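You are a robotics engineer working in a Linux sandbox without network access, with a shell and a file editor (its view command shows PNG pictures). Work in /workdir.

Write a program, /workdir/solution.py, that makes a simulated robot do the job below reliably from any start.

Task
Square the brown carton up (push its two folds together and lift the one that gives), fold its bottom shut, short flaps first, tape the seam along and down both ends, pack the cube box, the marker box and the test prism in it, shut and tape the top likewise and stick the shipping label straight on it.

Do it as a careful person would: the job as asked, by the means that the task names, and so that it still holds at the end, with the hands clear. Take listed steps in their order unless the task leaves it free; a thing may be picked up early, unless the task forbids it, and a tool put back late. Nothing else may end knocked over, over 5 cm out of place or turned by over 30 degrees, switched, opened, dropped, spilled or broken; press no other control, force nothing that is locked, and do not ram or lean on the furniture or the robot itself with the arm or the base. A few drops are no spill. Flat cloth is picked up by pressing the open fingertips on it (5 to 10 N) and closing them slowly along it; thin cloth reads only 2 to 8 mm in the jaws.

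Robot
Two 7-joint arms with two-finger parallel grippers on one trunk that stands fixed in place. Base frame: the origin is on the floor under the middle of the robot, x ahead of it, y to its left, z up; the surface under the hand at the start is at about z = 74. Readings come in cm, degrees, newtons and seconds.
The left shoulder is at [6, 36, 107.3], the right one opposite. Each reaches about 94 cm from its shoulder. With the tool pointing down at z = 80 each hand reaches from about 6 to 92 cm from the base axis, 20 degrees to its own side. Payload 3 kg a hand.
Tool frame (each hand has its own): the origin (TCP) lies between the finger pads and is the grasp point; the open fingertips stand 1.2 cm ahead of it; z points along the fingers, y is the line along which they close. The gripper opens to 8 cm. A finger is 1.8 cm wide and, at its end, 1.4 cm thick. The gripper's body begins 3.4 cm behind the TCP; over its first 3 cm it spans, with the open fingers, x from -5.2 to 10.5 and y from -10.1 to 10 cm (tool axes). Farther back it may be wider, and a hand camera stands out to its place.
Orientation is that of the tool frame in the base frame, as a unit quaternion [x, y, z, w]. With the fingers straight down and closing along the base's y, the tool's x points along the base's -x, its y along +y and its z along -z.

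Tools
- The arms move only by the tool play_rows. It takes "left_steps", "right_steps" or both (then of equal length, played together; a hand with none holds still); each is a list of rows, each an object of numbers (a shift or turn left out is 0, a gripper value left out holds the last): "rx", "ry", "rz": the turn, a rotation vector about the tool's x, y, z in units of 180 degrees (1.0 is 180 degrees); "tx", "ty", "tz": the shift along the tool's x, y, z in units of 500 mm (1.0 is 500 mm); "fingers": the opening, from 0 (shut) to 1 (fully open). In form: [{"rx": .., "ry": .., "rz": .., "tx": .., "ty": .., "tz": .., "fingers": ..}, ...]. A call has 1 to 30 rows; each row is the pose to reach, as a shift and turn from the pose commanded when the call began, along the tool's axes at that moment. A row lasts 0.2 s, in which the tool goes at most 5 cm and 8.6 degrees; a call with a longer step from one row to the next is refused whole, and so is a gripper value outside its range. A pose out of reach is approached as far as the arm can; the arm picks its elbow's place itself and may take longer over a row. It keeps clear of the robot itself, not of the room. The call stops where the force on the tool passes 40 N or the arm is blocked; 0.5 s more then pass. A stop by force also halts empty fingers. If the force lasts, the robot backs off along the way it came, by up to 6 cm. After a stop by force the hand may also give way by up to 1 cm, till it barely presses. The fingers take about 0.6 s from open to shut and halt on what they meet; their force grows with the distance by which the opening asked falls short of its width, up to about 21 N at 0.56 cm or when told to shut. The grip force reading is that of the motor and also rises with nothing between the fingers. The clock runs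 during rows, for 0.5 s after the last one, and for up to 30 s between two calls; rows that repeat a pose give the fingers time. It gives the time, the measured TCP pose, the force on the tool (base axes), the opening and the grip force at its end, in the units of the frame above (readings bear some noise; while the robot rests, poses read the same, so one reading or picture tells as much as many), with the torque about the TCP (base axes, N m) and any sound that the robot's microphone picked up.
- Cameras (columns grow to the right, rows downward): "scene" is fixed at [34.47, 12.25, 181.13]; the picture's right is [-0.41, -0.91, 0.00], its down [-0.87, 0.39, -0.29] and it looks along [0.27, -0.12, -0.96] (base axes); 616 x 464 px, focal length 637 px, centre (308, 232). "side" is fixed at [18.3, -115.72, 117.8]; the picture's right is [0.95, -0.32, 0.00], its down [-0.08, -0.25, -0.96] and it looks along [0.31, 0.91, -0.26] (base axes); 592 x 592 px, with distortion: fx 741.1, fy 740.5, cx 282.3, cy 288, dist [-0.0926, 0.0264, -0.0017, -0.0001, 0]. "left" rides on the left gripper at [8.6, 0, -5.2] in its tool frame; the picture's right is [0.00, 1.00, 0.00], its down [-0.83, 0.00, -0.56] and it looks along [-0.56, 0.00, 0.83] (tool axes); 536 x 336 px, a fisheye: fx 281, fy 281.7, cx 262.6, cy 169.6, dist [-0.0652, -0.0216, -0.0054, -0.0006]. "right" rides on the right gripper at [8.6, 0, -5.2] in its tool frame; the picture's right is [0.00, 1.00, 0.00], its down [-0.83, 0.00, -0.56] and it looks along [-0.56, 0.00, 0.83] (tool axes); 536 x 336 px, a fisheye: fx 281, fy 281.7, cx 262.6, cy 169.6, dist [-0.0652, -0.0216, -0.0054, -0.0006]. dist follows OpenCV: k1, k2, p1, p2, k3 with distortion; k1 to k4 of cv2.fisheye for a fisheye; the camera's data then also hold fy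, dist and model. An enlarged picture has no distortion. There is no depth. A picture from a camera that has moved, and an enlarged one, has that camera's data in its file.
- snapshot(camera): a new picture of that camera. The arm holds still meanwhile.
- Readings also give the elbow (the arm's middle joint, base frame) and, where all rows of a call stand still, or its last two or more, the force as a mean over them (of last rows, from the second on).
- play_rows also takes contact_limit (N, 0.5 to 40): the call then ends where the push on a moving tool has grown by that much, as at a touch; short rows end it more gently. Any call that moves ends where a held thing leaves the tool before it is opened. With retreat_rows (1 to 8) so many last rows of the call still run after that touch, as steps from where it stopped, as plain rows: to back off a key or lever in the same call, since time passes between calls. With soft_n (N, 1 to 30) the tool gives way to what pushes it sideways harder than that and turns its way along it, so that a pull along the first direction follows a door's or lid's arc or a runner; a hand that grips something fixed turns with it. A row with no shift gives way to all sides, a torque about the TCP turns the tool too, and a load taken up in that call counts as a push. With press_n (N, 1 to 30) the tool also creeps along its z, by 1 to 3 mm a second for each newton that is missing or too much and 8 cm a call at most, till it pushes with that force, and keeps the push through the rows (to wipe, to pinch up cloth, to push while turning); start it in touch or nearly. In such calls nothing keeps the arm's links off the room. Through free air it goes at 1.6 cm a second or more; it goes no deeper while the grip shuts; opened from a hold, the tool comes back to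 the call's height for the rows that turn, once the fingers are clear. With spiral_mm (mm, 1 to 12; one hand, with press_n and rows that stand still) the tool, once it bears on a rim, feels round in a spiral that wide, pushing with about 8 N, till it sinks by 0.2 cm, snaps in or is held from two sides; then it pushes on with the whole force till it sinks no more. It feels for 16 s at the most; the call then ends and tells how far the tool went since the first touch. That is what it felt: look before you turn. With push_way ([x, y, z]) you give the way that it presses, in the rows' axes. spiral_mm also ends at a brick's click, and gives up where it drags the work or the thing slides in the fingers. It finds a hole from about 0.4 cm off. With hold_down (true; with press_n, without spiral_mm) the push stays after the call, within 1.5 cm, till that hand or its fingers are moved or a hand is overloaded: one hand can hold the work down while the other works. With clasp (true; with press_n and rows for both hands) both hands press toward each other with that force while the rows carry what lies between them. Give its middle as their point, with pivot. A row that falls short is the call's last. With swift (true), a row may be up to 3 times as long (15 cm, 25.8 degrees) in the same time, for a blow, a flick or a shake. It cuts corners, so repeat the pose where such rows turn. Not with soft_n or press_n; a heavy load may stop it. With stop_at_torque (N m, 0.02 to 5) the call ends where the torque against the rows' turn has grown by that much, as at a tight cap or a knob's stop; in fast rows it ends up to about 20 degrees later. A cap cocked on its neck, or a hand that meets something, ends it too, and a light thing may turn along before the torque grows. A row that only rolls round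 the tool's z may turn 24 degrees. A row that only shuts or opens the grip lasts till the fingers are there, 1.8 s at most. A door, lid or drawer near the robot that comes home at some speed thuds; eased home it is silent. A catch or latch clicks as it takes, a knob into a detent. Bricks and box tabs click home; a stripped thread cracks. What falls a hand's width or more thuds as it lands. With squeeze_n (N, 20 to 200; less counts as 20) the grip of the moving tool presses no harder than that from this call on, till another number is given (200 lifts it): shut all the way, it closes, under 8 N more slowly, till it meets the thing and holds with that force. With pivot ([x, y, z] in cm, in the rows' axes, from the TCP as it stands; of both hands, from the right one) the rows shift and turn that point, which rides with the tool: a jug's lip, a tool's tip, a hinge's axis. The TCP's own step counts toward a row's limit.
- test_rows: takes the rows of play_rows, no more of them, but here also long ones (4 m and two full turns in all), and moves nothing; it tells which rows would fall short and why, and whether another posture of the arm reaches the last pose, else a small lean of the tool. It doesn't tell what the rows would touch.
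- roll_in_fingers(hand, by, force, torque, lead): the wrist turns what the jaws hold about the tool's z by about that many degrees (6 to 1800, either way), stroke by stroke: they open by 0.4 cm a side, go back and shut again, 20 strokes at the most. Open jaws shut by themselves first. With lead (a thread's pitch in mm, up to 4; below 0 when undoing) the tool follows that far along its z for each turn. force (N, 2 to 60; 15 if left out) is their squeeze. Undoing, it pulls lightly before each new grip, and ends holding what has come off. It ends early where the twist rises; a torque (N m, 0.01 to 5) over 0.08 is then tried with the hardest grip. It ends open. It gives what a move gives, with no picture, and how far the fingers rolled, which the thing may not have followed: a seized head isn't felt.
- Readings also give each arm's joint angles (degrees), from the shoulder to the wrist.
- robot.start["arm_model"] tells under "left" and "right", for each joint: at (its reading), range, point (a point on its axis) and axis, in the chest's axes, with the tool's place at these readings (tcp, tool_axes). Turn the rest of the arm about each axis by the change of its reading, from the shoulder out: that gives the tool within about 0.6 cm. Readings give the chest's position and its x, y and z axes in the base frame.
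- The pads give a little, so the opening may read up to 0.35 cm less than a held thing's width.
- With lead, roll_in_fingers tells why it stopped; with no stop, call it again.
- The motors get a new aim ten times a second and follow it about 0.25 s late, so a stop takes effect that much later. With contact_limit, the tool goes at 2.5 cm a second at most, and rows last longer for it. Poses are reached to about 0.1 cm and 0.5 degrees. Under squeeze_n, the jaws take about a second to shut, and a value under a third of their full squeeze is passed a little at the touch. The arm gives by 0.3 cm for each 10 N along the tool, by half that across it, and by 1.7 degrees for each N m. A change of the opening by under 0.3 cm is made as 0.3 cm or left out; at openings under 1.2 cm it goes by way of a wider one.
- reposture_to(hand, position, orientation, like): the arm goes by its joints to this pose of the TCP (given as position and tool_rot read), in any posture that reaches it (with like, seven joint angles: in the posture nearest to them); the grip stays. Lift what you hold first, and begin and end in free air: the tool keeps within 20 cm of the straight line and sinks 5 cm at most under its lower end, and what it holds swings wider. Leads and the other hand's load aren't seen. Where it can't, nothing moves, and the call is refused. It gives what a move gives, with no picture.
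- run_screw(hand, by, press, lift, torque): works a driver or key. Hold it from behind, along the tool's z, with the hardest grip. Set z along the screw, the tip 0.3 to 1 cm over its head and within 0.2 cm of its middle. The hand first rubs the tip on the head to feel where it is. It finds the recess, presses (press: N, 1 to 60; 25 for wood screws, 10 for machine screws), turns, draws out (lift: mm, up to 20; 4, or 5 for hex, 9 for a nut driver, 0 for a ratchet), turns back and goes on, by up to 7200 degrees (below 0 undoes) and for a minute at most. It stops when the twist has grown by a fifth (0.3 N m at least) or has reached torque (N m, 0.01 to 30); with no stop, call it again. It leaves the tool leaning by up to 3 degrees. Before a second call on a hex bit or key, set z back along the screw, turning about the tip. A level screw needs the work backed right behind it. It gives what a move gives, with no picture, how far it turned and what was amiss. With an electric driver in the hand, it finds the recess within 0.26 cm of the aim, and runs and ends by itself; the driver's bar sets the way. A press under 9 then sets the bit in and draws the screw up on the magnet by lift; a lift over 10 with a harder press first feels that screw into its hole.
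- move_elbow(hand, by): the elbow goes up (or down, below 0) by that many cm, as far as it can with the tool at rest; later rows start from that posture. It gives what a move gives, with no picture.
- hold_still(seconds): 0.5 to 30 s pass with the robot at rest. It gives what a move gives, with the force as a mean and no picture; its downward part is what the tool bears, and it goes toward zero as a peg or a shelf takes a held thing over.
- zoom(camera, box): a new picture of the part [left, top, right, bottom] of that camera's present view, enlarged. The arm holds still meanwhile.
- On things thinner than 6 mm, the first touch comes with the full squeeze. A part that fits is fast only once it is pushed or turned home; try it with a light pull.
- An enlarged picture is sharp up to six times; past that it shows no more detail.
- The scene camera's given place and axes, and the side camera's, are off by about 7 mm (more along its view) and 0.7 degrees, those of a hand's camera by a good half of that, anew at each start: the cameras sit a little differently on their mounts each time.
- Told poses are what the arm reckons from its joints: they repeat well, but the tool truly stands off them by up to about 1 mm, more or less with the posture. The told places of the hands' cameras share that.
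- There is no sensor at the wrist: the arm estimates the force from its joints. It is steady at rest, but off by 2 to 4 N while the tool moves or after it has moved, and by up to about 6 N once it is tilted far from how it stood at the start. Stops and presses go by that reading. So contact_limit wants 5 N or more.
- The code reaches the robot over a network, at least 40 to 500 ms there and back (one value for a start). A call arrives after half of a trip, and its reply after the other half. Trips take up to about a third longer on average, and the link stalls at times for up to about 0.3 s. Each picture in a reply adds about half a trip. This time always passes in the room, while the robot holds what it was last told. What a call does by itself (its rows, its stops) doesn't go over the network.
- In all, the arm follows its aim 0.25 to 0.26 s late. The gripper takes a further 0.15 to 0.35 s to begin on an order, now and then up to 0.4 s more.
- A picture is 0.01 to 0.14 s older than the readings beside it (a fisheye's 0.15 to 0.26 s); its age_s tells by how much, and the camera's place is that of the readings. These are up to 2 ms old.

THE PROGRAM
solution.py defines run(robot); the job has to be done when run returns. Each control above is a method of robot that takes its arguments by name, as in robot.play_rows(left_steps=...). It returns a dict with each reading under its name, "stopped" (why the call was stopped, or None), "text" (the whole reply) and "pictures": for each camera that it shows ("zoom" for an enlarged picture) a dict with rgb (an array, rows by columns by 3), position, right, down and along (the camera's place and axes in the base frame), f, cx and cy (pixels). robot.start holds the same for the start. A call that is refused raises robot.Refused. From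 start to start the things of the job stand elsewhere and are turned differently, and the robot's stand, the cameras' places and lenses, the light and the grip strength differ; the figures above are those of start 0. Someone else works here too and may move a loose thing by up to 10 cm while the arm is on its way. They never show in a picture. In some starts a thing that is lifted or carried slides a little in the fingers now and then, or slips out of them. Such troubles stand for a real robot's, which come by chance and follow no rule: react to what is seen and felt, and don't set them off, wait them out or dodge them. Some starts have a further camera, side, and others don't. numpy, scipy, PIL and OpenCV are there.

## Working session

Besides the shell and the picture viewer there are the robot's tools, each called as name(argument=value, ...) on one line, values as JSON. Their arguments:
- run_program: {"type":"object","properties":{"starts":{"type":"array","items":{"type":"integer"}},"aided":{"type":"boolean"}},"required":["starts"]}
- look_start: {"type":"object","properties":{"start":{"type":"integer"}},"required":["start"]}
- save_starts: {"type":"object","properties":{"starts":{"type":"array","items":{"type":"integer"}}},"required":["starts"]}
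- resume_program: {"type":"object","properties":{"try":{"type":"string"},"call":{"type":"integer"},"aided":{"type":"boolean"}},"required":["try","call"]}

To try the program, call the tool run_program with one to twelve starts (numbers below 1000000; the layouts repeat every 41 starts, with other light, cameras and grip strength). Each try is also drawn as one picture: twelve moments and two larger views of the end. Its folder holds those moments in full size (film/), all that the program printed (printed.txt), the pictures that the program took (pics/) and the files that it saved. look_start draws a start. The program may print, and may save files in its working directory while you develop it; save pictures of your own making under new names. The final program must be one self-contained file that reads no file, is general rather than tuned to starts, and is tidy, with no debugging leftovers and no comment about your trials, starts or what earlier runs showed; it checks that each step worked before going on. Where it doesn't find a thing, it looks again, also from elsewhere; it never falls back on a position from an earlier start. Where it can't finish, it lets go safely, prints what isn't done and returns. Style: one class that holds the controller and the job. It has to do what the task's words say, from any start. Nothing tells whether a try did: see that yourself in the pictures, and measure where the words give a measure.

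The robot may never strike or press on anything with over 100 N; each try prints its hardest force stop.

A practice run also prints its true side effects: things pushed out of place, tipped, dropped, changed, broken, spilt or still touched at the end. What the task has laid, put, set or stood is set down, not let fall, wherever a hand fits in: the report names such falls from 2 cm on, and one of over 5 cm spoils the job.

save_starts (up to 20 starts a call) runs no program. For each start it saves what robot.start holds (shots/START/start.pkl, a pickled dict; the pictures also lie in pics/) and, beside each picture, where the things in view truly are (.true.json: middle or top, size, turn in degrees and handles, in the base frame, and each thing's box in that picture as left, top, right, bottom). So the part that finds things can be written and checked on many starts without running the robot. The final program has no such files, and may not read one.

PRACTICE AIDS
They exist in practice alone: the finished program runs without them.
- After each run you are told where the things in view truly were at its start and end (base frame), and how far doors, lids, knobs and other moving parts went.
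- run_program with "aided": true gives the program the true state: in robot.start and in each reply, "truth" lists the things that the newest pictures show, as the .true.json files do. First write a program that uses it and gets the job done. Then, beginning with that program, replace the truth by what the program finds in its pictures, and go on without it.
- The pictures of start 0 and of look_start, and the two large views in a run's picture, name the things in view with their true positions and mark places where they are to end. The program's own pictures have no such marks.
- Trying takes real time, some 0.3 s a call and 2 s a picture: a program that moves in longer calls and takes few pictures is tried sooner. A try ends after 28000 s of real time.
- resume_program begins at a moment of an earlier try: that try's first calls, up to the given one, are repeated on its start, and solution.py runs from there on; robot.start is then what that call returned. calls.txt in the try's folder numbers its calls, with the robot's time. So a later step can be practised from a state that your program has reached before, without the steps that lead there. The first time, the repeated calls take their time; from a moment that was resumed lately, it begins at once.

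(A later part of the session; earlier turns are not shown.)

View /workdir/v/a.png

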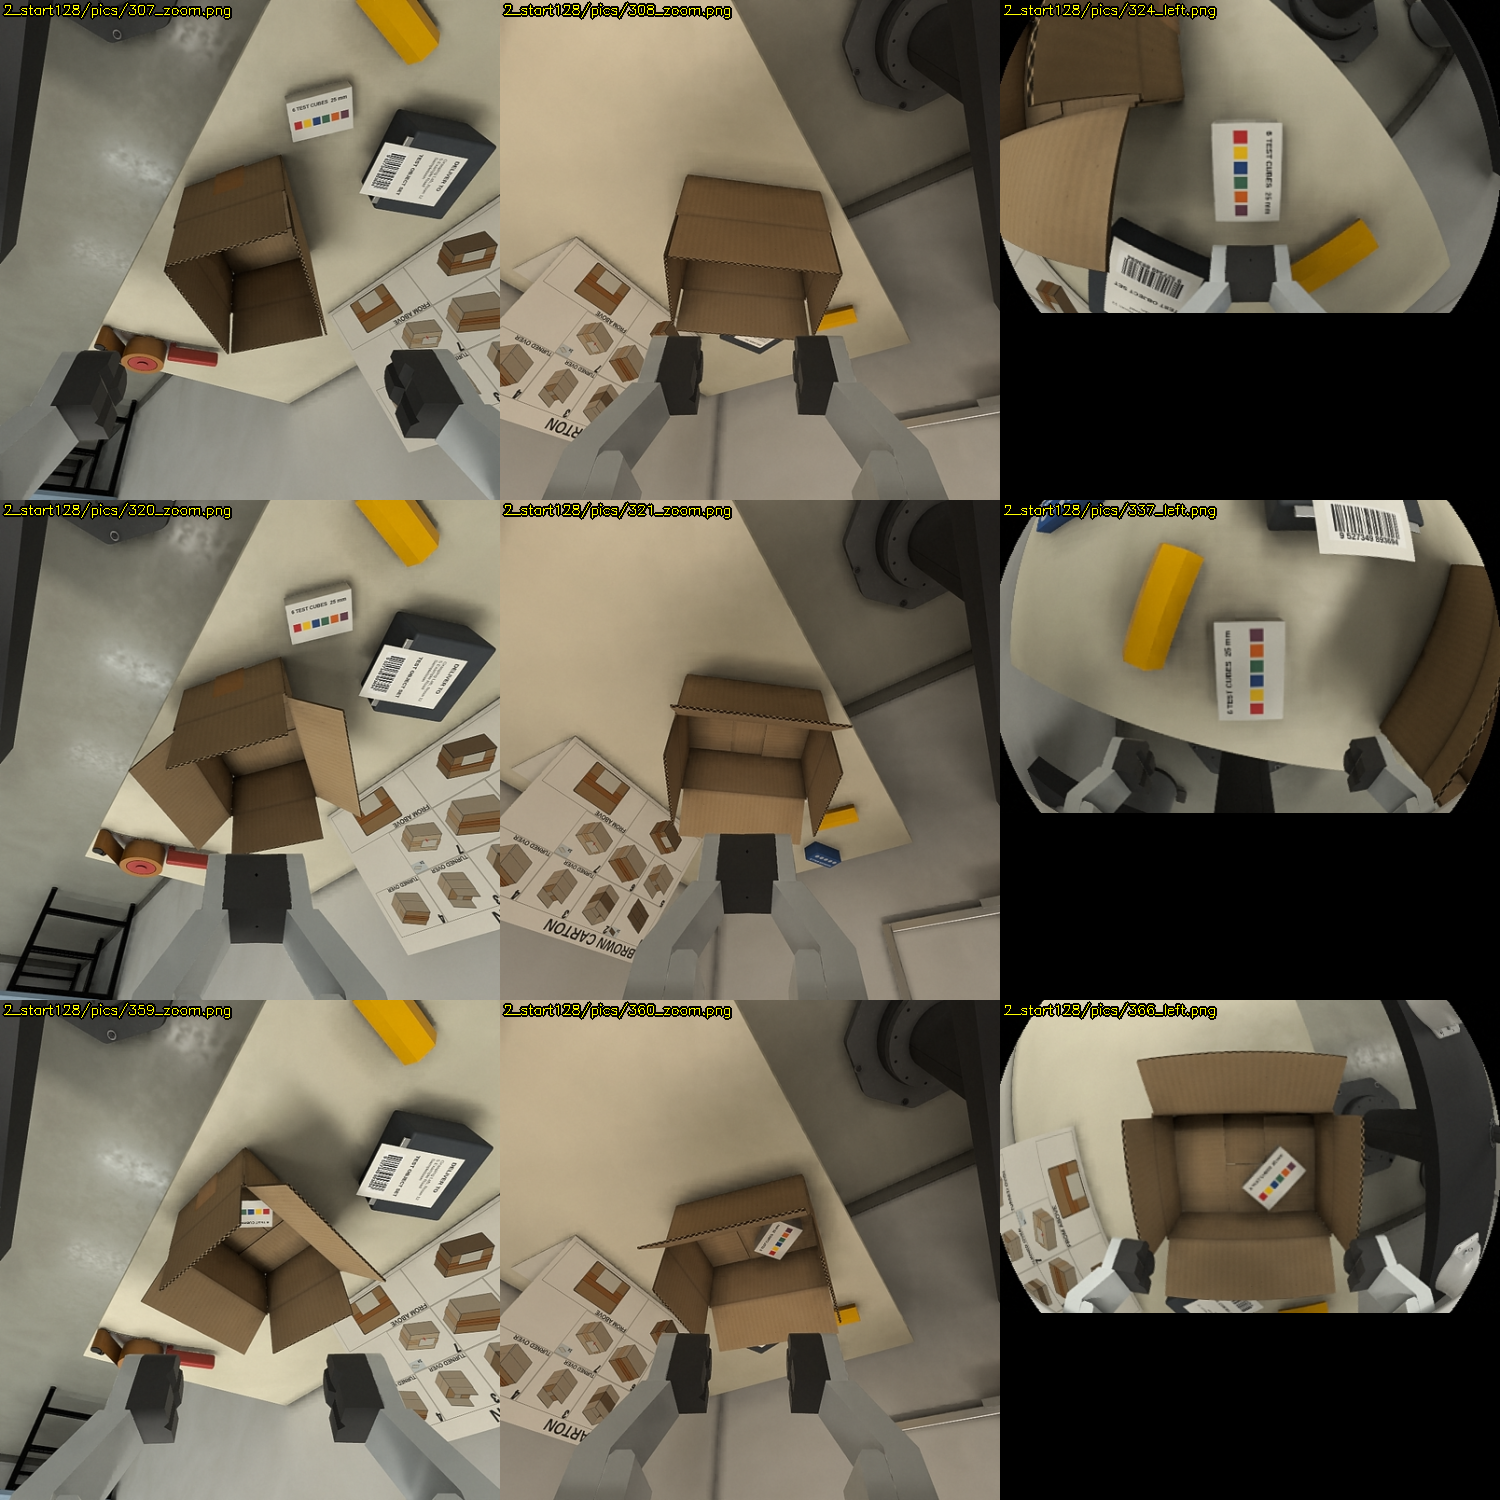

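```bash
cd /workdir; cat src/a_head.py; cat dry.py
```

```text
"""Erect a carton, pack it, tape it shut and label it, with two arms and their hand cameras.

Lengths are in cm and angles in degrees, in the robot's base frame. A pose is (position, axes).
"""
import re
from contextlib import suppress
from types import SimpleNamespace

import cv2
import numpy as np
from scipy.spatial.transform import Rotation

X, Y, Z = np.eye(3)
HANDS = ("left", "right")
TABLE, TABLE_LENGTH = 74.0, 124.0
WALL_GAP = 6.5  # from the table's left end to the board on the wall
TIP = 1.2  # the fingertips stand this far ahead of the TCP
GIVE = 0.03  # an arm gives way by this much for each newton

# The carton: inner length and width, height of its walls, width of its flaps, thickness of the card.
LENGTH, WIDTH, WALL, FLAP, SHORT_FLAP, CARD = 22.0, 16.0, 10.1, 8.0, 7.65, 0.35
LID = WALL + 2 * CARD  # height of the shut carton
STATION_YAW = -40.0  # heading of the seam while the carton is folded and packed
SQUEEZE = 0.5  # each hand aims this far into a wall that it clasps


class Stopped(RuntimeError):
    """A move did not go as it should; the step may be tried again."""


class Unseen(RuntimeError):
    """The pictures do not show what was looked for."""


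# ---------------------------------------------------------------- geometry

def vec(*values):
    return np.array(values, float)


def unit(v):
    return np.asarray(v, float) / np.linalg.norm(v)


def sin(angle):
    return np.sin(np.radians(angle))


def cos(angle):
    return np.cos(np.radians(angle))


def wrap(angle, period=360.0):
    return (angle + period / 2) % period - period / 2


def heading(v):
    return np.degrees(np.arctan2(v[1], v[0]))


def turn(axis, angle):
    return Rotation.from_rotvec(unit(axis) * np.radians(angle)).as_matrix()


def frame(z, x=None, y=None):
    """Axes with the given z, and with x or y as near as can be to the one given."""
    z = unit(z)
    x = unit(x - z * (x @ z)) if y is None else unit(np.cross(y, z))
    return np.column_stack([x, np.cross(z, x), z])


def leaning(side, lean):
    """Direction of fingers that point down from a hand which leans toward `side`."""
    return -Z * cos(lean) - side * sin(lean)


def shifted(pose, by):
    return (pose[0] + by, *pose[1:])


def angle_between(a, b):
    return np.degrees(np.arccos(np.clip((np.trace(a.T @ b) - 1) / 2, -1, 1)))


def blend(a, b, count):
    """`count` even steps from pose a to pose b."""
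    twist = Rotation.from_matrix(a[1].T @ b[1]).as_rotvec()
    return [(a[0] + (b[0] - a[0]) * f, a[1] @ Rotation.from_rotvec(twist * f).as_matrix(), *b[2:])
            for f in np.arange(1, count + 1) / count]


def in_steps(paths, step, swing):
    """Cut paths of equal length, whose poses are reached together, into short steps."""
    out = {hand: [path[0]] for hand, path in paths.items()}
    for i in range(1, len(next(iter(paths.values())))):
        need = max(max(np.linalg.norm(p[i][0] - p[i - 1][0]) / step, angle_between(p[i - 1][1], p[i][1]) / swing)
                   for p in paths.values())
        for hand, path in paths.items():
            out[hand] += blend(path[i - 1], path[i], max(1, int(np.ceil(need - 1e-3))))
    return out


def joined(*parts):
    """Moves of one hand or both, which follow each other, as a path of the same length for each hand."""
    paths = {hand: [next(part[hand][0] for part in parts if hand in part)]
             for hand in HANDS if any(hand in part for part in parts)}
    for part in parts:
        count = max(map(len, part.values()))
        for hand, path in paths.items():
            path += part.get(hand, [])
            path += path[-1:] * (count - len(part.get(hand, [])))
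    return paths


def stretch(paths, first, last):
    return {hand: path[first:last] for hand, path in paths.items()}


def block(middle, axes, size):
    """A cuboid, as an obstacle."""
    return np.asarray(middle, float), axes, np.asarray(size, float) / 2


def slab(points):
    """The cuboid with these eight corners, which come in the order that corners() gives."""
    edges = points[[4, 2, 1]] - points[0]
    return block(points.mean(0), frame(edges[2], x=edges[0]), np.linalg.norm(edges, axis=1))


def corners(box):
    signs = np.array([(i, j, k) for i in (-1, 1) for j in (-1, 1) for k in (-1, 1)])
    return box[0] + (signs * box[2]) @ box[1].T


def distance_to(points, box):
    d = np.abs((points - box[0]) @ box[1]) - box[2]
    return np.linalg.norm(np.maximum(d, 0), axis=-1) + np.minimum(d.max(-1), 0)


def place(x, y, yaw, **more):
    """Where a thing stands on the table."""
    axes = turn(Z, yaw)
    return SimpleNamespace(at=vec(x, y, TABLE), yaw=yaw, axes=axes, u=axes[:, 0], v=axes[:, 1], **more)


# ---------------------------------------------------------------- kinematics

# Spheres (place in the tool frame, radius) that cover the hand; the last eight stand for what it holds.
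HAND_BALLS = [((0, 0, -13), 4.5), ((0, -6, -12.5), 3), ((0, -7.3, -6.7), 3.4), ((0, -2.5, -6.7), 3.4),
              ((0, 2.5, -6.7), 3.4), ((0, 7.3, -6.7), 3.4), ((9.3, 0, -6.3), 1.9), ((5.5, 0, -8), 1.2),
              ((-3.6, 0, -6.2), 2.1), ((0, -3.6, -1), 2.2), ((0, 3.6, -1), 2.2)] + [((0, 0, -1), 2)] * 8
LINK_BALLS = 18


def arm_model(data, origin, axes):
    """Joint axes of one arm in the base frame, and spheres that cover its links."""
    point = np.array(data["point"]) @ axes + origin
    axis = np.array([unit(a) for a in data["axis"]]) @ axes
    tcp = np.array(data["tcp"]) @ axes + origin
    tool = Rotation.from_matrix((np.array(data["tool_axes"]) @ axes).T).as_matrix()
    fore, bulge = axis[4] * np.sign(axis[4] @ (point[4] - point[3])), -axis[5]
    balls = [(1, point[1] + 5.5 * axis[1], 6.5), (1, point[1] - 5.5 * axis[1], 6.5), (1, (point[1] + point[2]) / 2, 6),
             (2, point[2], 6), (2, point[3] + 5.5 * axis[3], 6.2), (3, point[3] - 5.5 * axis[3], 6.2),
             (3, point[4] - 36 * fore, 6), (4, point[4] - 27 * fore, 6), (4, point[4] - 19 * fore + 3 * bulge, 5.5),
             (4, point[4] - 10 * fore + 8 * bulge, 4), (4, point[4] + 8.5 * bulge, 5.3), (5, point[4], 5.4),
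             (5, tcp - 24.5 * tool[:, 2], 5), (5, tcp - 18.5 * tool[:, 2], 5), (4, point[4] + 4.3 * bulge, 5.4)]
    balls += [(3, point[3] + share * (point[4] - point[3]), 6.5) for share in (0.35, 0.55, 0.75)]
    balls += [(6, tcp + tool @ at, radius) for at, radius in HAND_BALLS]
    link, ball, radius = map(np.array, zip(*balls))
    return SimpleNamespace(zero=np.array(data["at"]), limits=np.array(data["range"]), point=point, axis=axis,
                           skew=np.array([np.cross(np.eye(3), a) for a in axis]), tcp=tcp, tool=tool,
                           link=link, ball=ball, radius=radius.astype(float))


def chain(arm, q):
    """Turn and shift of each link, for many postures at once."""
    a = np.radians(q - arm.zero)[:, :, None, None]
    own = np.eye(3) + np.sin(a) * arm.skew + (1 - np.cos(a)) * (arm.skew @ arm.skew)
    offset = arm.point - (own @ arm.point[:, :, None])[..., 0]
    axes, shift = own.copy(), offset.copy()
    for i in range(1, 7):
        shift[:, i] = shift[:, i - 1] + (axes[:, i - 1] @ offset[:, i, :, None])[..., 0]
        axes[:, i] = axes[:, i - 1] @ own[:, i]
    return axes, shift


def tool_pose(arm, q):
    axes, shift = chain(arm, q[None])
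    return axes[0, 6] @ arm.tcp + shift[0, 6], axes[0, 6] @ arm.tool


def arm_balls(arm, q):
    axes, shift = chain(arm, q.reshape(-1, 7))
    balls = (axes[:, arm.link] @ arm.ball[:, :, None])[..., 0] + shift[:, arm.link]
    return balls.reshape(*q.shape[:-1], -1, 3)


def jacobian(arm, q):
    """Place and axes of the tool, and how they change with each joint; 30 cm count as much as a radian."""
    axes, shift = chain(arm, q)
    tcp = axes[:, 6] @ arm.tcp + shift[:, 6]
    point, axis = (axes @ arm.point[:, :, None])[..., 0] + shift, (axes @ arm.axis[:, :, None])[..., 0]
    return tcp, axes[:, 6] @ arm.tool, np.concatenate([np.cross(axis, tcp[:, None] - point) / 30, axis], 2)


def agility(arm, q):
    """How far each posture is from one in which the tool can't move some way."""
    jac = jacobian(arm, q.reshape(-1, 7))[2]
    return np.sqrt(np.abs(np.linalg.eigvalsh(jac.transpose(0, 2, 1) @ jac)[:, 0])).reshape(q.shape[:-1])


def solve(arm, q, pose, rounds=3):
    """Least joint motions that take the postures q to the pose, and how far each falls short."""
    for _ in range(rounds):
        tcp, axes, jac = jacobian(arm, q)
        error = np.hstack([(pose[0] - tcp) / 30, Rotation.from_matrix(pose[1] @ axes.transpose(0, 2, 1)).as_rotvec()])
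        size = np.linalg.norm(error, axis=1)
        error *= np.minimum(1, 0.4 / (size + 1e-9))[:, None]
        change = jac @ np.linalg.solve(jac.transpose(0, 2, 1) @ jac + 1e-3 * np.eye(6), error[..., None])
        q = np.clip(q + np.degrees(change[..., 0]), *arm.limits.T)
    return q, size * 30


def postures(arm, pose, near):
    """Distinct postures that reach the pose."""
    random = np.random.default_rng(0)
    q = arm.limits.mean(1) + random.uniform(-0.45, 0.45, (300, 7)) * np.ptp(arm.limits, axis=1)
    q[:, 3] = random.uniform(70, 150, len(q))
    q[:40] = near + random.normal(0, 1, (40, 7)) * np.linspace(0, 40, 40)[:, None]
    q, short = solve(arm, q, pose, 30)
    q = q[short < 0.05]
    return q[np.sort(np.unique(np.round(q / 11), axis=0, return_index=True)[1])]


def follow(arm, q, poses):
    """How the postures q go along the poses, and how far each falls short at worst."""
    trace, worst = [], np.zeros(len(q))
    for pose in poses:
        q, short = solve(arm, q, pose)
        trace.append(q)
        worst = np.maximum(worst, short)
    return np.array(trace), worst


def ball_gap(a, a_radius, b, b_radius):
    """Gaps between two sets of spheres, pair by pair."""
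    squared = (a * a).sum(-1)[..., None] + (b * b).sum(-1)[..., None, :] - 2 * a @ np.swapaxes(b, -1, -2)
    return np.sqrt(np.maximum(squared, 0)) - a_radius[:, None] - b_radius


def hand_gap(poses, boxes):
    """Least gap between a hand at these poses and the boxes."""
    at, radius = map(np.array, zip(*HAND_BALLS[:9], HAND_BALLS[-1]))
    balls = np.array([pose[0] + at @ pose[1].T for pose in poses])
    return min((distance_to(balls, box) - radius).min() for box in boxes)

"""kinematic dry run over layouts: python dry.py 0 1 2"""
from vt import *
import sys, json, traceback
from lay import truth
def table(n):
    import json
    f=f'shots/{n}/pics/000_scene'; d=json.load(open(f+'.json')); im=cv2.imread(f+'.png')[:,:,::-1].astype(float)+4
    v=CartonJob.view_of({**d,'rgb':im}); return v
TAB=json.load(open('tab.json'))
class Refused(Exception): pass
class Dry(CartonJob):
    def __init__(s,n):
        r=R0(n); r.Refused=Refused; CartonJob.__init__(s,r); s.now=dict(s.now); s.T=truth(n); s.n=n; s.notes=[]; s.op={'left':8,'right':8}; s.stage=''; s.legs=0
    def note(s,t):
        t=f'{s.stage}:{t}'
        if t not in s.notes: s.notes.append(t)
    def opening(s,h): return s.op[h]
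    def force(s,h): s.fl=not getattr(s,'fl',0); return Z*0
    def wait(s,t): pass
    def picture(s,*a): return None
    def call(s,c,**a):
        if c=='move_elbow':
            if getattr(s,'loud',0): print('elbow',a,s.lastplan[0],s.lastplan[1][a['hand']][0].round())
            setq(s,a['hand'],s.lastplan[1][a['hand']][0]); return
        assert c=='reposture_to',c; setq(s,a['hand'],a['like']); s.legs+=1; return {'stopped':None}
    def try_move(s,step=3.5,swing=7.5,rest=2,options=None,**paths):
        who=sys._getframe(1); who=who.f_back if who.f_code.co_name=='move' else who; name=who.f_code.co_name; name+=':'+who.f_locals['name'] if name=='play' else ''
        count=max(map(len,paths.values())); paths={h:[s.aim[h],*p]+[p[-1]]*(count-len(p)) for h,p in paths.items()}
        for h,p in in_steps(paths,3,7).items():
            tr,short=follow(s.arm[h],s.joints(h)[None],p)
            if short[0]>.6: s.note(f'{name} {h} short {short[0]:.0f}')
            balls=arm_balls(s.arm[h],tr[:,0]); 
            for k,bx in s.things.items():
                if k in('carton','label') or k=='tape gun' and name in('grasp_gun','slide_gun','withdraw','grip','lay_gun_down','take_gun','release_gun') or k=='feeder' and name in('take_label','grip') and s.stage=='label' or k==getattr(s,'item',0): continue
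                g=np.min([distance_to(balls,b)-s.arm[h].radius for b in bx],0)
                if g.min()<-.2: s.note(f'{name} {h} ball{g.min(0).argmin()} {k} {g.min():.0f}')
            setq(s,h,tr[-1,0]); s.aim[h]=p[-1][:2]
            if getattr(s,'loud',0)==h: print(name,p[-1][0].round(),tr[-1,0].round().astype(int),short.round(1))
            if len(p[-1])>2: s.op[h]=p[-1][2]
        s.sounds.append('rip')
        if name=='grip' and s.op['right']==0: s.op['right']=2.15
        if name=='grip' and s.op['left']==0 and s.stage=='pack': s.op['left']=ITEMS[s.item][1]
    def prepare(s,*ch):
        s.costs=[]; who=sys._getframe(1).f_code.co_name
        try: return CartonJob.prepare(s,*ch)
        finally:
            if min(s.costs)>22: s.note(f'{who} cost {min(s.costs):.0f}')
    def plan(s,keep=None,**p):
        s.lastplan=r=CartonJob.plan(s,keep,**p); s.costs=getattr(s,'costs',[])+[r[0]]; return r
    def clasp(s,goals,*a):
        f=s.force; k=[0]
        def force(h): k[0]+=1; return s.carton.u*(-20 if k[0]==3 else 0)
        s.force=force; CartonJob.clasp(s,goals,*a); del s.force
    def survey(s):
        T=s.T; s.near_edge,s.left_end,s.right_end,lx,ly,lyaw=TAB[str(s.n)]
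        s.station=place(max(55,s.near_edge+15),-10,STATION_YAW); s.note_leaflet(place(lx,ly,lyaw))
        g=T.get('red tape gun') or dict(handles=[[s.near_edge+15,-45,0]],yaw=0); s.note_gun(place(*g['handles'][0][:2],g['yaw']))
        c=T['brown carton']; s.note_carton(place(*c['centre'][:2],c['yaw'],opening=2),lying_shape(2))
        l=T['shipping label']; s.note_label(place(*l['centre'][:2],l['yaw']-90))
        for k in ITEMS:
            if k in T: s.note_item(k,place(*T[k]['centre'][:2],T[k]['yaw']+90*(k=='test prism')))
            else: s.note('no '+k)
        s.gun_home=s.gun; s.home=dict(s.items); s.lookout_views(None)
    def lookout_views(s,*a,**k): s.go_to_lookouts(); return []
    def look_at_carton(s,shape,extras,spread):
        s.lookout_views(); c=s.carton; e=extras[0]; c=place(*c.at[:2],c.yaw,opening=e[0],flaps=np.array(e[1:],float)); s.note_carton(c,shape(e)); return c
    def find_gun(s,v): s.gun.score=1; return s.gun
    def gun_slide(s): return 0.0
    def find_label(s,v): return s.label
    def find_item(s,v,name): return s.items.get(name) or s.home[name]
    def drag_item(s,name,way):
        a=s.items[name].at; CartonJob.drag_item(s,name,way); s.note(f'DRAG {name[:4]} {(s.items[name].at-a)[:2].round()} {way[-1].yaw-way[0].yaw:.0f}')
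    def pack_item(s,name):
        s.item=name
        if name in s.home: CartonJob.pack_item(s,name)
        s.item=0
    def bare_stretches(s):
        top=s.hinge()+CARD*Z
        for hand,end in zip(HANDS,(-1,1)):
            out=end*s.carton.u; s.prepare(*({hand:[(top+13*side+17*Z,frame(leaning(side,5),x=side))]} for side in (turn(Z,by)@out for by in (0,-15,15))))
        return 0
    def lies_in_carton(s,name):
        c=s.carton; s.prepare({"left":[(c.at-2*c.v+33*Z,frame(leaning(c.v,25),x=-c.v))]}); return True
    def label_skew(s): s.lookout_views(); return 0
def dry(n,until=None):
    j=Dry(n); t0=time.time()
    for name,step in zip("survey room square stand splay short long tape turn pack short2 long2 tape2 label tidy".split(),j.steps().values()):
        j.stage=name
        if name==until: return j
        try: step()
        except Exception as e:
            j.note('FAIL '+(str(e) if isinstance(e,RuntimeError) else repr(e)[:100])+' in '+'>'.join(f.name for f in traceback.extract_tb(e.__traceback__)[1:5]))
            j.held=dict.fromkeys(HANDS)
            for h in HANDS: j.carry(h); setq(j,h,j.lookout_posture(h,j.station.at))
            if name in('room','square','stand','turn'): break
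    print(n,'xe',j.near_edge,'st',j.station.at[:2],'legs',j.legs,'cpu %.0f'%(time.time()-t0),' | '.join(j.notes),flush=True)
    return j
if __name__=='__main__':
    for n in sys.argv[1:]: dry(int(n))
```

```bash
cd /workdir; cat src/b_vision.py | sed -n 1,249p
```

```text
# ---------------------------------------------------------------- pictures

def project(view, points):
    """Pixels of points in a view, which is a pinhole or a fisheye picture."""
    x, y, z = np.moveaxis((points - view.position) @ view.axes, -1, 0)
    if view.dist is None:
        scale = 1 / np.maximum(z, 0.5)
    else:
        off = np.hypot(x, y) + 1e-9
        theta = np.minimum(np.arctan2(off, z), 1.4)
        scale = theta * np.polyval([*view.dist[::-1], 1], theta ** 2) / off
    return np.stack([x * scale, y * scale], -1) * view.focal + view.centre


def on_level(view, pixels, z):
    """Points at height z that these pixels of a pinhole view show."""
    flat = (np.asarray(pixels, float) - view.centre) / view.focal
    rays = np.concatenate([flat, np.ones_like(flat[..., :1])], -1) @ view.axes.T
    return view.position + rays * (z - view.position[2]) / rays[..., 2:]


def table_spots(view):
    """The point at the table's height that each pixel of a pinhole view shows."""
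    return on_level(view, np.stack(np.meshgrid(*map(np.arange, view.hidden.shape[::-1])), -1), TABLE)


def sample(image, pixels, outside=0.0):
    pixels = pixels.astype(np.float32)
    return cv2.remap(image, pixels[..., 0], pixels[..., 1], cv2.INTER_LINEAR, borderValue=outside)


def tones(rgb, table):
    """Redness, blueness and lightness of each pixel, as logarithms against the table's colour."""
    level = np.log((cv2.GaussianBlur(rgb.astype(np.float32), (0, 0), 0.8) + 4) / (table + 4).astype(np.float32))
    return level[..., 0] - level[..., 1], level[..., 2] - level[..., 1], level[..., 1]


COLOURS = {
    "brown": lambda r, b, light: (r - b > 0.15) & (r < 0.55) & (b > -0.9) & (b < -0.06),
    "red": lambda r, b, light: (r > 0.4) & (b > -0.2) & (light > -2),
    "yellow": lambda r, b, light: (b < -0.65) & (r < 0.38) & (light > -1),
    "blue": lambda r, b, light: (b - r > 0.38) & (light > -2),
    "dark": lambda r, b, light: (light < -0.7) & (b - r > 0.02) & (b - r < 0.5),
    "white": lambda r, b, light: (b - r > 0.055) & (b - r < 0.3) & (light > -0.7),
    "pale": lambda r, b, light: (b - r > 0.035) & (light > -0.7),
}


def colour_mask(view, *names):
    return np.any([COLOURS[name](*view.tones) for name in names], axis=0).astype(np.uint8)


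def blobs(mask, least):
    """The pixels of each patch of at least that size, largest first."""
    _, labels, stats, _ = cv2.connectedComponentsWithStats(mask)
    order = 1 + np.argsort(-stats[1:, cv2.CC_STAT_AREA])
    return [np.argwhere(labels == i)[:, ::-1] for i in order if stats[i, cv2.CC_STAT_AREA] >= least]


def draw(view, hulls):
    """The share of each pixel that the convex polygons cover."""
    height, width = view.hidden.shape
    image = np.zeros((2 * height, 2 * width), np.uint8)
    for hull in hulls:
        cv2.fillConvexPoly(image, np.int32(np.clip(hull * 2 + 0.5, -9000, 9000) * 16), 255, shift=4)
    return cv2.resize(image, (width, height), interpolation=cv2.INTER_AREA).astype(np.float32) / 255


def outline(view, solids):
    """The picture of a union of convex solids, and points on its rim: two vertices, a share, a normal."""
    pixels = project(view, np.vstack(solids))
    hulls, first = [], 0
    for solid in solids:
        own = np.float32(pixels[first:first + len(solid)])
        hulls.append(first + cv2.convexHull(own, returnPoints=False)[:, 0])
        first += len(solid)
    drawn = draw(view, [pixels[hull] for hull in hulls])
    a, b = np.concatenate(hulls), np.concatenate([np.roll(hull, -1) for hull in hulls])
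    counts = np.minimum(np.linalg.norm(pixels[b] - pixels[a], axis=1) / 3 + 0.5, 300).astype(int)
    share = np.concatenate([(np.arange(n) + 0.5) / max(n, 1) for n in counts])[:, None]
    a, b = np.repeat(a, counts), np.repeat(b, counts)
    edge = pixels[b] - pixels[a]
    normal = edge[:, ::-1] * (1, -1) / np.linalg.norm(edge, axis=1, keepdims=True)
    at = pixels[a] + edge * share
    keep = np.zeros(len(at), bool)
    if len(at):
        keep = (sample(drawn, (at + 2 * normal)[None])[0] < 0.3) & (sample(view.hidden, at[None], 1.0)[0] < 0.5)
    return drawn, at[keep], a[keep], b[keep], share[keep], normal[keep]


def fit(views, masks, model, start, spread, reaches=(3, 3, 3, 2, 2, 1.2, 1.2, 0.7, 0.7, 0.5, 0.5)):
    """Fit a model's outline to masks; gives its values and the share of the rim that then agrees.

    model(values, view) gives convex solids; `spread` is how far each value may be from `start`.
    """
    start, spread = np.asarray(start, float), np.asarray(spread, float)
    values, agree = start.copy(), 0.0
    for reach in reaches:
        rows, misses = [], []
        for view, mask in zip(views, masks):
            solids = model(values, view)
            drawn, at, a, b, share, normal = outline(view, solids)
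            if len(at) < 8:
                continue
            points = np.vstack(solids)
            scale = view.focal[0] / np.mean((points - view.position) @ view.axes[:, 2])
            offsets = np.linspace(-reach, reach, 21) * scale
            lines = at[:, None] + normal[:, None] * offsets[:, None]
            misses.append(sample((mask - drawn) * (1 - view.hidden), lines).mean(1) * 2 * reach)
            pixels, slopes = project(view, points), []
            for nudge in np.eye(len(values)) * 0.02:
                moved = (project(view, np.vstack(model(values + nudge, view))) - pixels) / 0.02 / scale
                slopes.append(((moved[a] * (1 - share) + moved[b] * share) * normal).sum(1))
            rows.append(np.transpose(slopes))
        if not rows:
            return start, 0.0
        rows, misses = np.vstack(rows), np.concatenate(misses)
        weight = 1 / (1 + (misses / (0.3 * reach if reach < 1 else reach)) ** 2) ** 2 / reach ** 2
        values += np.linalg.solve((rows.T * weight) @ rows + np.diag(spread ** -2),
                                  (rows.T * weight) @ misses + (start - values) / spread ** 2)
        agree = np.mean(np.abs(misses) < 0.6 * reach)
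    return values, agree


def resampled(view, axes, focal, centre, size):
    """The view as a pinhole camera at the same place would see it."""
    new = SimpleNamespace(**{**vars(view), "axes": axes, "focal": vec(focal, focal), "centre": centre, "dist": None})
    flat = (np.stack(np.meshgrid(np.arange(size[0]), np.arange(size[1])), -1) - centre) / focal
    pixels = project(view, view.position + 50 * (flat @ axes[:, :2].T + axes[:, 2]))
    new.rgb, new.tones = sample(view.rgb, pixels), [sample(tone, pixels) for tone in view.tones]
    new.hidden = sample(view.hidden, pixels, 1.0)
    return new


def close_up(view, point, radius, size=220):
    """A square view of the ball of that radius round the point."""
    way = point - view.position
    focal = size / 2 * np.linalg.norm(way) / radius
    return resampled(view, frame(way, x=view.axes[:, 0]), focal, vec(size, size) / 2, (size, size))


def overhead(view):
    """A view straight down in which a pixel shows the same spot of the table for every camera."""
    centre = (view.position[:2] - (15, -90))[::-1] * 3
    return resampled(view, np.column_stack([-Y, -X, -Z]), 3 * (view.position[2] - TABLE), (480, 330) - centre,
                     (480, 330))


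# ---------------------------------------------------------------- shapes, as lists of convex solids

def cuboid(low, high):
    return corners(block(np.add(low, high) / 2, np.eye(3), np.subtract(high, low)))


def disc(x, y, radius, *heights):
    return np.array([(x + radius * cos(a), y + radius * sin(a), z) for a in range(0, 360, 15) for z in heights])


def standing_at(solids, x, y, yaw):
    axes = turn(Z, yaw)
    return [solid @ axes.T + (x, y, TABLE) for solid in solids]


OPEN, FOLDED, SHUT = (0, 0, 0, 0), (50, 88, 50, 88), (90, 90, 90, 90)


def carton_shape(opening, lower, upper):
    """Walls and flaps about the carton's middle: x along it, y across, z toward the upper flaps.

    Walls count from the one at -y, anticlockwise; a flap's angle is 90 when it is folded shut.
    """
    slant = WIDTH * vec(cos(opening), sin(opening), 0) / 2
    ends = [i * LENGTH / 2 * X + j * slant for i, j in ((-1, -1), (1, -1), (1, 1), (-1, 1))]
    solids = []
    for i in range(4):
        a, b = ends[i], ends[(i + 1) % 4]
        along = (b - a) / (LENGTH, WIDTH)[i % 2]
        out, half, width = vec(along[1], -along[0], 0), WALL / 2 - CARD * (i % 2), (FLAP, SHORT_FLAP)[i % 2]
        solids.append(np.array([p + out * d + Z * z for p in (a, b) for d in (0, CARD) for z in (-half, half)]))
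        for sign, angle in ((-1, lower[i]), (1, upper[i])):
            way, face = sign * Z * cos(angle) - out * sin(angle), out * cos(angle) + sign * Z * sin(angle)
            solids.append(np.array([p + sign * half * Z + way * r + face * d for p in (a + 0.3 * along, b - 0.3 * along)
                                    for r in (0, width) for d in (0, CARD)]))
    return solids


def lying_shape(opening, far=OPEN):
    """The carton on its long wall, about the middle of that wall on the table."""
    lift = vec(WIDTH / 2 * cos(opening), 0, WIDTH / 2 * sin(opening) + CARD)
    return [solid[:, [0, 2, 1]] + lift for solid in carton_shape(opening, OPEN, far)]


def upright_shape(opening, lower, upper):
    """The carton on its lower flaps, about the spot of the table under its middle."""
    return [solid + Z * (hinge_height(lower) - WALL / 2) for solid in carton_shape(opening, lower, upper)]


def hinge_height(lower):
    """Height of the upper long flaps' folds above the table."""
    return WALL + (CARD if lower == SHUT else FLAP + 0.1)


# Each item: length, width, height, colours, shape.
ITEMS = {
    "marker box": (9.0, 4.6, 3.4, ("blue",), [cuboid((-4.5, -2.3, 0), (4.5, 2.3, 3.4))]),
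    "test prism": (10.0, 4.2, 3.6, ("yellow",),
                   [np.array([(x, 2.1 * cos(a), 1.8 + 2.1 * sin(a)) for x in (-5, 5) for a in range(0, 360, 60)])]),
    "cube box": (8.2, 5.4, 3.0, ("white",), [cuboid((-4.1, -2.7, 2.8), (4.1, 2.7, 3.0))]),
}

# The items in the order of packing: the height at which each is held, its place along the seam, the height of what
# it is set on, and the roll of the hand that gets it there past the end walls.
PACKING = {
    "cube box": SimpleNamespace(grip=2.3, along=-2.1, floor=CARD, roll=18),
    "marker box": SimpleNamespace(grip=2.6, along=0.4, floor=CARD, roll=0),
    "test prism": SimpleNamespace(grip=2.0, along=0.4, floor=CARD + 3.4, roll=0),
}
PACKING_LEAN = 20.0

# The tape gun's frame has its origin in the handle's middle, x toward the nose and z along the roller.
GUN_LEVEL = 2.9
GUN_RED = [cuboid((-6.3, -1, GUN_LEVEL - 1.35), (6.3, 1, GUN_LEVEL + 1.35)), disc(12.3, 2.8, 3.4, 2 * GUN_LEVEL)]
GUN_ROLL = disc(12.3, 2.8, 4.8, 0.5, 2 * GUN_LEVEL - 0.5)
ROLLER, ROLLER_RADIUS = vec(23.4, -3.45, 0), 1.3
GUN_BALANCE = vec(10, 1.7, 0)
GUN_GRIP = vec(5, 0, 0.3), frame(leaning(-X, 24), x=X)


def gun_boxes(gun):
    """The lying gun as obstacles: handle, roll and nose."""
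    parts = (((0, 0, 2.3), 0, (13, 2.4, 4.6)), ((12.6, 2.7, 2.9), 0, (10, 10, 5.8)),
             ((12.6, 2.7, 2.9), 45, (10, 10, 5.8)), ((20.7, -1.8, 2.9), -25, (9, 3.6, 5.8)))
    return [block(gun.at + gun.axes @ at, gun.axes @ turn(Z, yaw), size) for at, yaw, size in parts]


def gun_balls(grip):
    """Spheres, in the tool frame, that cover the gun when the tool has this pose in the gun's frame."""
    parts = ((-5, 0, 1.9), (-1, 0, 1.9), (10.2, 2.7, 3.3), (12.6, 5.1, 3.3), (15, 2.7, 3.3), (12.6, 0.3, 3.3),
             (19, -1.5, 3.1), (22.5, -2.7, 3.2))
    return [((vec(x, y, 0) - grip[0]) @ grip[1], radius) for x, y, radius in parts]


# The label lies on its feeder with its free end toward +x; the leaflet leans back toward +x.
LABEL_LENGTH, LABEL_WIDTH, FEEDER_HEIGHT = 11.4, 7.6, 7.5
LABEL_SHAPE = [cuboid((-LABEL_LENGTH / 2, -LABEL_WIDTH / 2, FEEDER_HEIGHT),
                      (LABEL_LENGTH / 2, LABEL_WIDTH / 2, FEEDER_HEIGHT))]
LEAFLET = block((7.65, 0, 13.25), turn(Y, 30), (0.4, 42, 30.6))
```

```bash
cd /workdir; cat src/f_fold.py; ls runs/092_start128/pics | grep png | head -12; cat runs/092_start128/pics/362_left.json
```

```text
    # ------------------------------------------------------------ folding flaps

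    def hinge(self):
        """The middle between the folds of the upper long flaps."""
        return self.carton.at + Z * hinge_height(self.lower)

    def work_on_flaps(self, action, wanted, flaps, trouble):
        """Do an action till the pictures show these upper flaps near the angles wanted."""
        for _ in range(3):
            before = self.carton.flaps
            wanted = [wanted[i] if i in flaps else before[i] for i in range(4)]
            self.attempt(action)
            now = self.look_at_upright(self.lower, wanted, before).flaps
            if all(now[i] / wanted[i] > 1 - 14 / abs(wanted[i]) for i in flaps):
                return
        raise RuntimeError(trouble)

    def at_long_flaps(self, path, leans):
        """Bring a hand to each long flap, with the leans that suit the arms best; gives their paths."""
        choices = [{"left": path(2, left), "right": path(0, right)} for left, right in leans]
        return choices[self.prepare(*choices)]

    def splay(self):
        """Bend both long flaps outward, so that the hands can get at the short ones and into the carton."""
        carton, hinge = self.carton, self.hinge()

        def path(flap, leans):
            side = carton.v * (flap - 1)

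            def pose(angle, reach=6.5, inset=0.0):
                lean = np.interp(angle, (10, 60), leans)
                axes = frame(leaning(side, lean), x=side)
                inset += (FLAP - reach) * sin(max(lean - angle, 0))
                tip = hinge + side * (WIDTH / 2 + reach * sin(angle) - inset) + Z * reach * cos(angle)
                return tip - axes @ (0.9, 0, TIP), axes, 0

            start = pose(0, inset=1.3)
            return [shifted(start, -7 * start[1][:, 2]), start, *(pose(a) for a in np.linspace(0, 90, 13)),
                    *(pose(a, 6.5 + (90 - a) / 25) for a in np.linspace(80, 20, 6)), shifted(pose(20), 8 * Z)]

        paths = self.at_long_flaps(path, (((0, 0), (20, 0)), ((0, -15), (20, 0))))
        self.move(step=1.5, **stretch(paths, 0, 2))
        self.move(step=1, **stretch(paths, 2, 15))
        self.move(step=1.5, **stretch(paths, 15, None))
        self.note_carton(carton, upright_shape(90, self.lower, (-50, 0, -50, 0)))

    def spread_long_flaps(self):
        self.work_on_flaps(self.splay, (-47, 0, -47, 0), (0, 2), "the long flaps do not stay out of the way")

    def fold_short_flap(self, end):
        """Take the flap at that end (1 or -1) down by its edge; then pinch it to its wall, so that it stays level."""
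        carton = self.carton
        inward, axes = -end * carton.u, frame(-Z, x=-carton.v)
        hinge = self.hinge() - CARD * Z - inward * LENGTH / 2 + carton.v * 2

        def pose(angle, reach, offset, opening=0.0, press=0.15):
            way, face = inward * sin(angle) + Z * cos(angle), Z * sin(angle) - inward * cos(angle)
            touch = hinge + way * reach + face * CARD
            return touch + inward * (offset - opening / 2) + Z * (TIP - press), axes, opening

        def by_edge(angle):
            if angle > 90:
                return pose(angle, SHORT_FLAP - 2, 1.4)
            return pose(angle, SHORT_FLAP, -0.6, press=np.interp(angle, (25, 60), (0.35, 0.15)))

        def by_face(angle):
            if angle < 90:
                return pose(angle, 5.8, -1.4, 6.5)
            return pose(angle, 4.4, 0, np.interp(angle, (132, 150, 153), (6.5, 2.8, 2.4)))

        above = [shifted(by_edge(0), 7 * Z), shifted(by_edge(0), 1.5 * Z)]
        first = [by_edge(a) for a in (*range(0, 121, 6), *range(110, 50, -10))] + [shifted(by_edge(60), 1.5 * Z)]
        second = [by_face(a) for a in (*range(50, 131, 5), *range(132, 154, 3))]
        back = second[-9::-2] + [shifted(second[0], 10 * Z)]
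        if carton.flaps[2 - end] < 45:
            self.prepare({"right": above + first + second + back})
            self.move(step=2, right=above)
            self.move(step=0.4, right=first[:1])
            self.move(step=0.9, right=first[1:] + [shifted(first[-1], Z)])
        else:
            self.prepare({"right": back[::-1] + back})
        self.move(step=2, right=[shifted(second[0], 3 * Z)])
        self.move(step=0.9, right=second)
        self.wait(8)
        self.grip(right=6.5)
        self.move(step=1.5, right=back)

    def fold_short_flaps(self):
        for end in (1, -1):
            self.work_on_flaps(lambda: self.fold_short_flap(end), SHUT, [2 - end], "a short flap does not stay down")

    def sweep_long_flaps(self):
        """Sweep both long flaps in at once; slowly where they meet the corners of the short ones."""
        carton, hinge = self.carton, self.hinge()

        def path(flap, leans):
            side, splayed = carton.v * (flap - 1), min(carton.flaps[flap], -5)

            def pose(angle, off=0.0):
                lean = np.interp(angle, (-45, -10, 0, 20, 45), (leans[0], 0, 2.5, 0.65 * leans[1], leans[1]))
                axes = frame(leaning(side, lean), x=side)
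                way, face = Z * cos(angle) - side * sin(angle), side * cos(angle) + Z * sin(angle)
                root = hinge + side * (WIDTH / 2 + off) + face * CARD - way * np.interp(angle, (-47, -20), (0, 0.15))
                if angle <= 0:
                    return root + way * FLAP + axes @ (0.9, 0, 1.5 - TIP), axes, 0
                edge = 0.9 * np.clip(axes[:, 0] @ face * 8, -1, 1)
                return root + way * np.interp(angle, (20, 60), (6.5, 4.7)) + axes @ (edge, 0, -TIP), axes, 0

            angles = np.linspace(splayed, 0, 10).tolist() + [*range(5, 86, 5), 92]
            return [shifted(pose(splayed, 1.5), 8 * Z), pose(splayed, 1.5), *map(pose, angles),
                    *map(pose, (60, 45, 30)), shifted(pose(30), 8 * Z + 5 * side)]

        paths = self.at_long_flaps(path, (((0, 30), (0, 35)), ((0, 15), (0, 45)), ((-10, 5), (0, 50))))
        self.move(step=2, **stretch(paths, 0, 2))
        self.move(step=1, rest=0, **stretch(paths, 2, 15))
        self.move(step=0.13, rest=0, **stretch(paths, 15, 21))
        self.move(step=1, **stretch(paths, 21, -4))
        self.wait(10)
        self.move(step=1.5, **stretch(paths, -4, None))

    def fold_long_flaps(self):
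        """Fold the long flaps in; if the short ones are in their way, fold those again first."""
        for least in (43, 43, 40, 36):
            before = self.carton.flaps
            self.attempt(self.sweep_long_flaps)
            flaps = self.look_at_upright(self.lower, FOLDED, before, (-10, 85, -10, 85)).flaps
            if min(flaps[::2]) > least:
                return
            if -35 < max(flaps[::2]) < 15:
                self.spread_long_flaps()
                self.fold_short_flaps()
        raise RuntimeError("the long flaps do not fold in")

    def swivel(self, yaw):
        """Turn the standing carton on the spot, between the open fingers of both hands at its end walls."""
        carton, hinge = self.carton, self.hinge()

        def path(end):
            def pose(turned, off):
                out = end * turn(Z, turned)[:, 0]
                axes = frame(leaning(out, 22), x=out)
                return hinge - 2 * Z + out * (LENGTH / 2 + CARD + off) - axes @ (-0.9, 0, TIP), axes, 8

            return [shifted(pose(carton.yaw, 4), 9 * Z), pose(carton.yaw, 1.5),
                    *(pose(a, -0.15) for a in np.linspace(carton.yaw, yaw, 9)),
                    pose(yaw, 1.5), shifted(pose(yaw, 4), 9 * Z)]

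        paths = {"left": path(-1), "right": path(1)}
        self.prepare(paths)
        self.move(step=2, **stretch(paths, 0, 2))
        self.move(step=0.6, **stretch(paths, 2, -1))
        self.note_carton(place(*carton.at[:2], yaw), carton.shape)
        self.move(step=2, **stretch(paths, -1, None))
000_left.png
000_right.png
000_scene.png
000_side.png
002_left.png
003_right.png
006_left.png
007_right.png
012_left.png
013_right.png
018_right.png
031_right.png
{"position": [35.53, 17.91, 118.87], "right": [0.8522, 0.5233, 0.0017], "down": [0.3855, -0.63, 0.6742], "along": [0.3538, -0.5739, -0.7385], "f": 281.0, "cx": 262.6, "cy": 169.6, "fy": 281.7, "dist": [-0.0652, -0.0216, -0.0054, -0.0006], "model": "fisheye", "age_s": 0.193}
```

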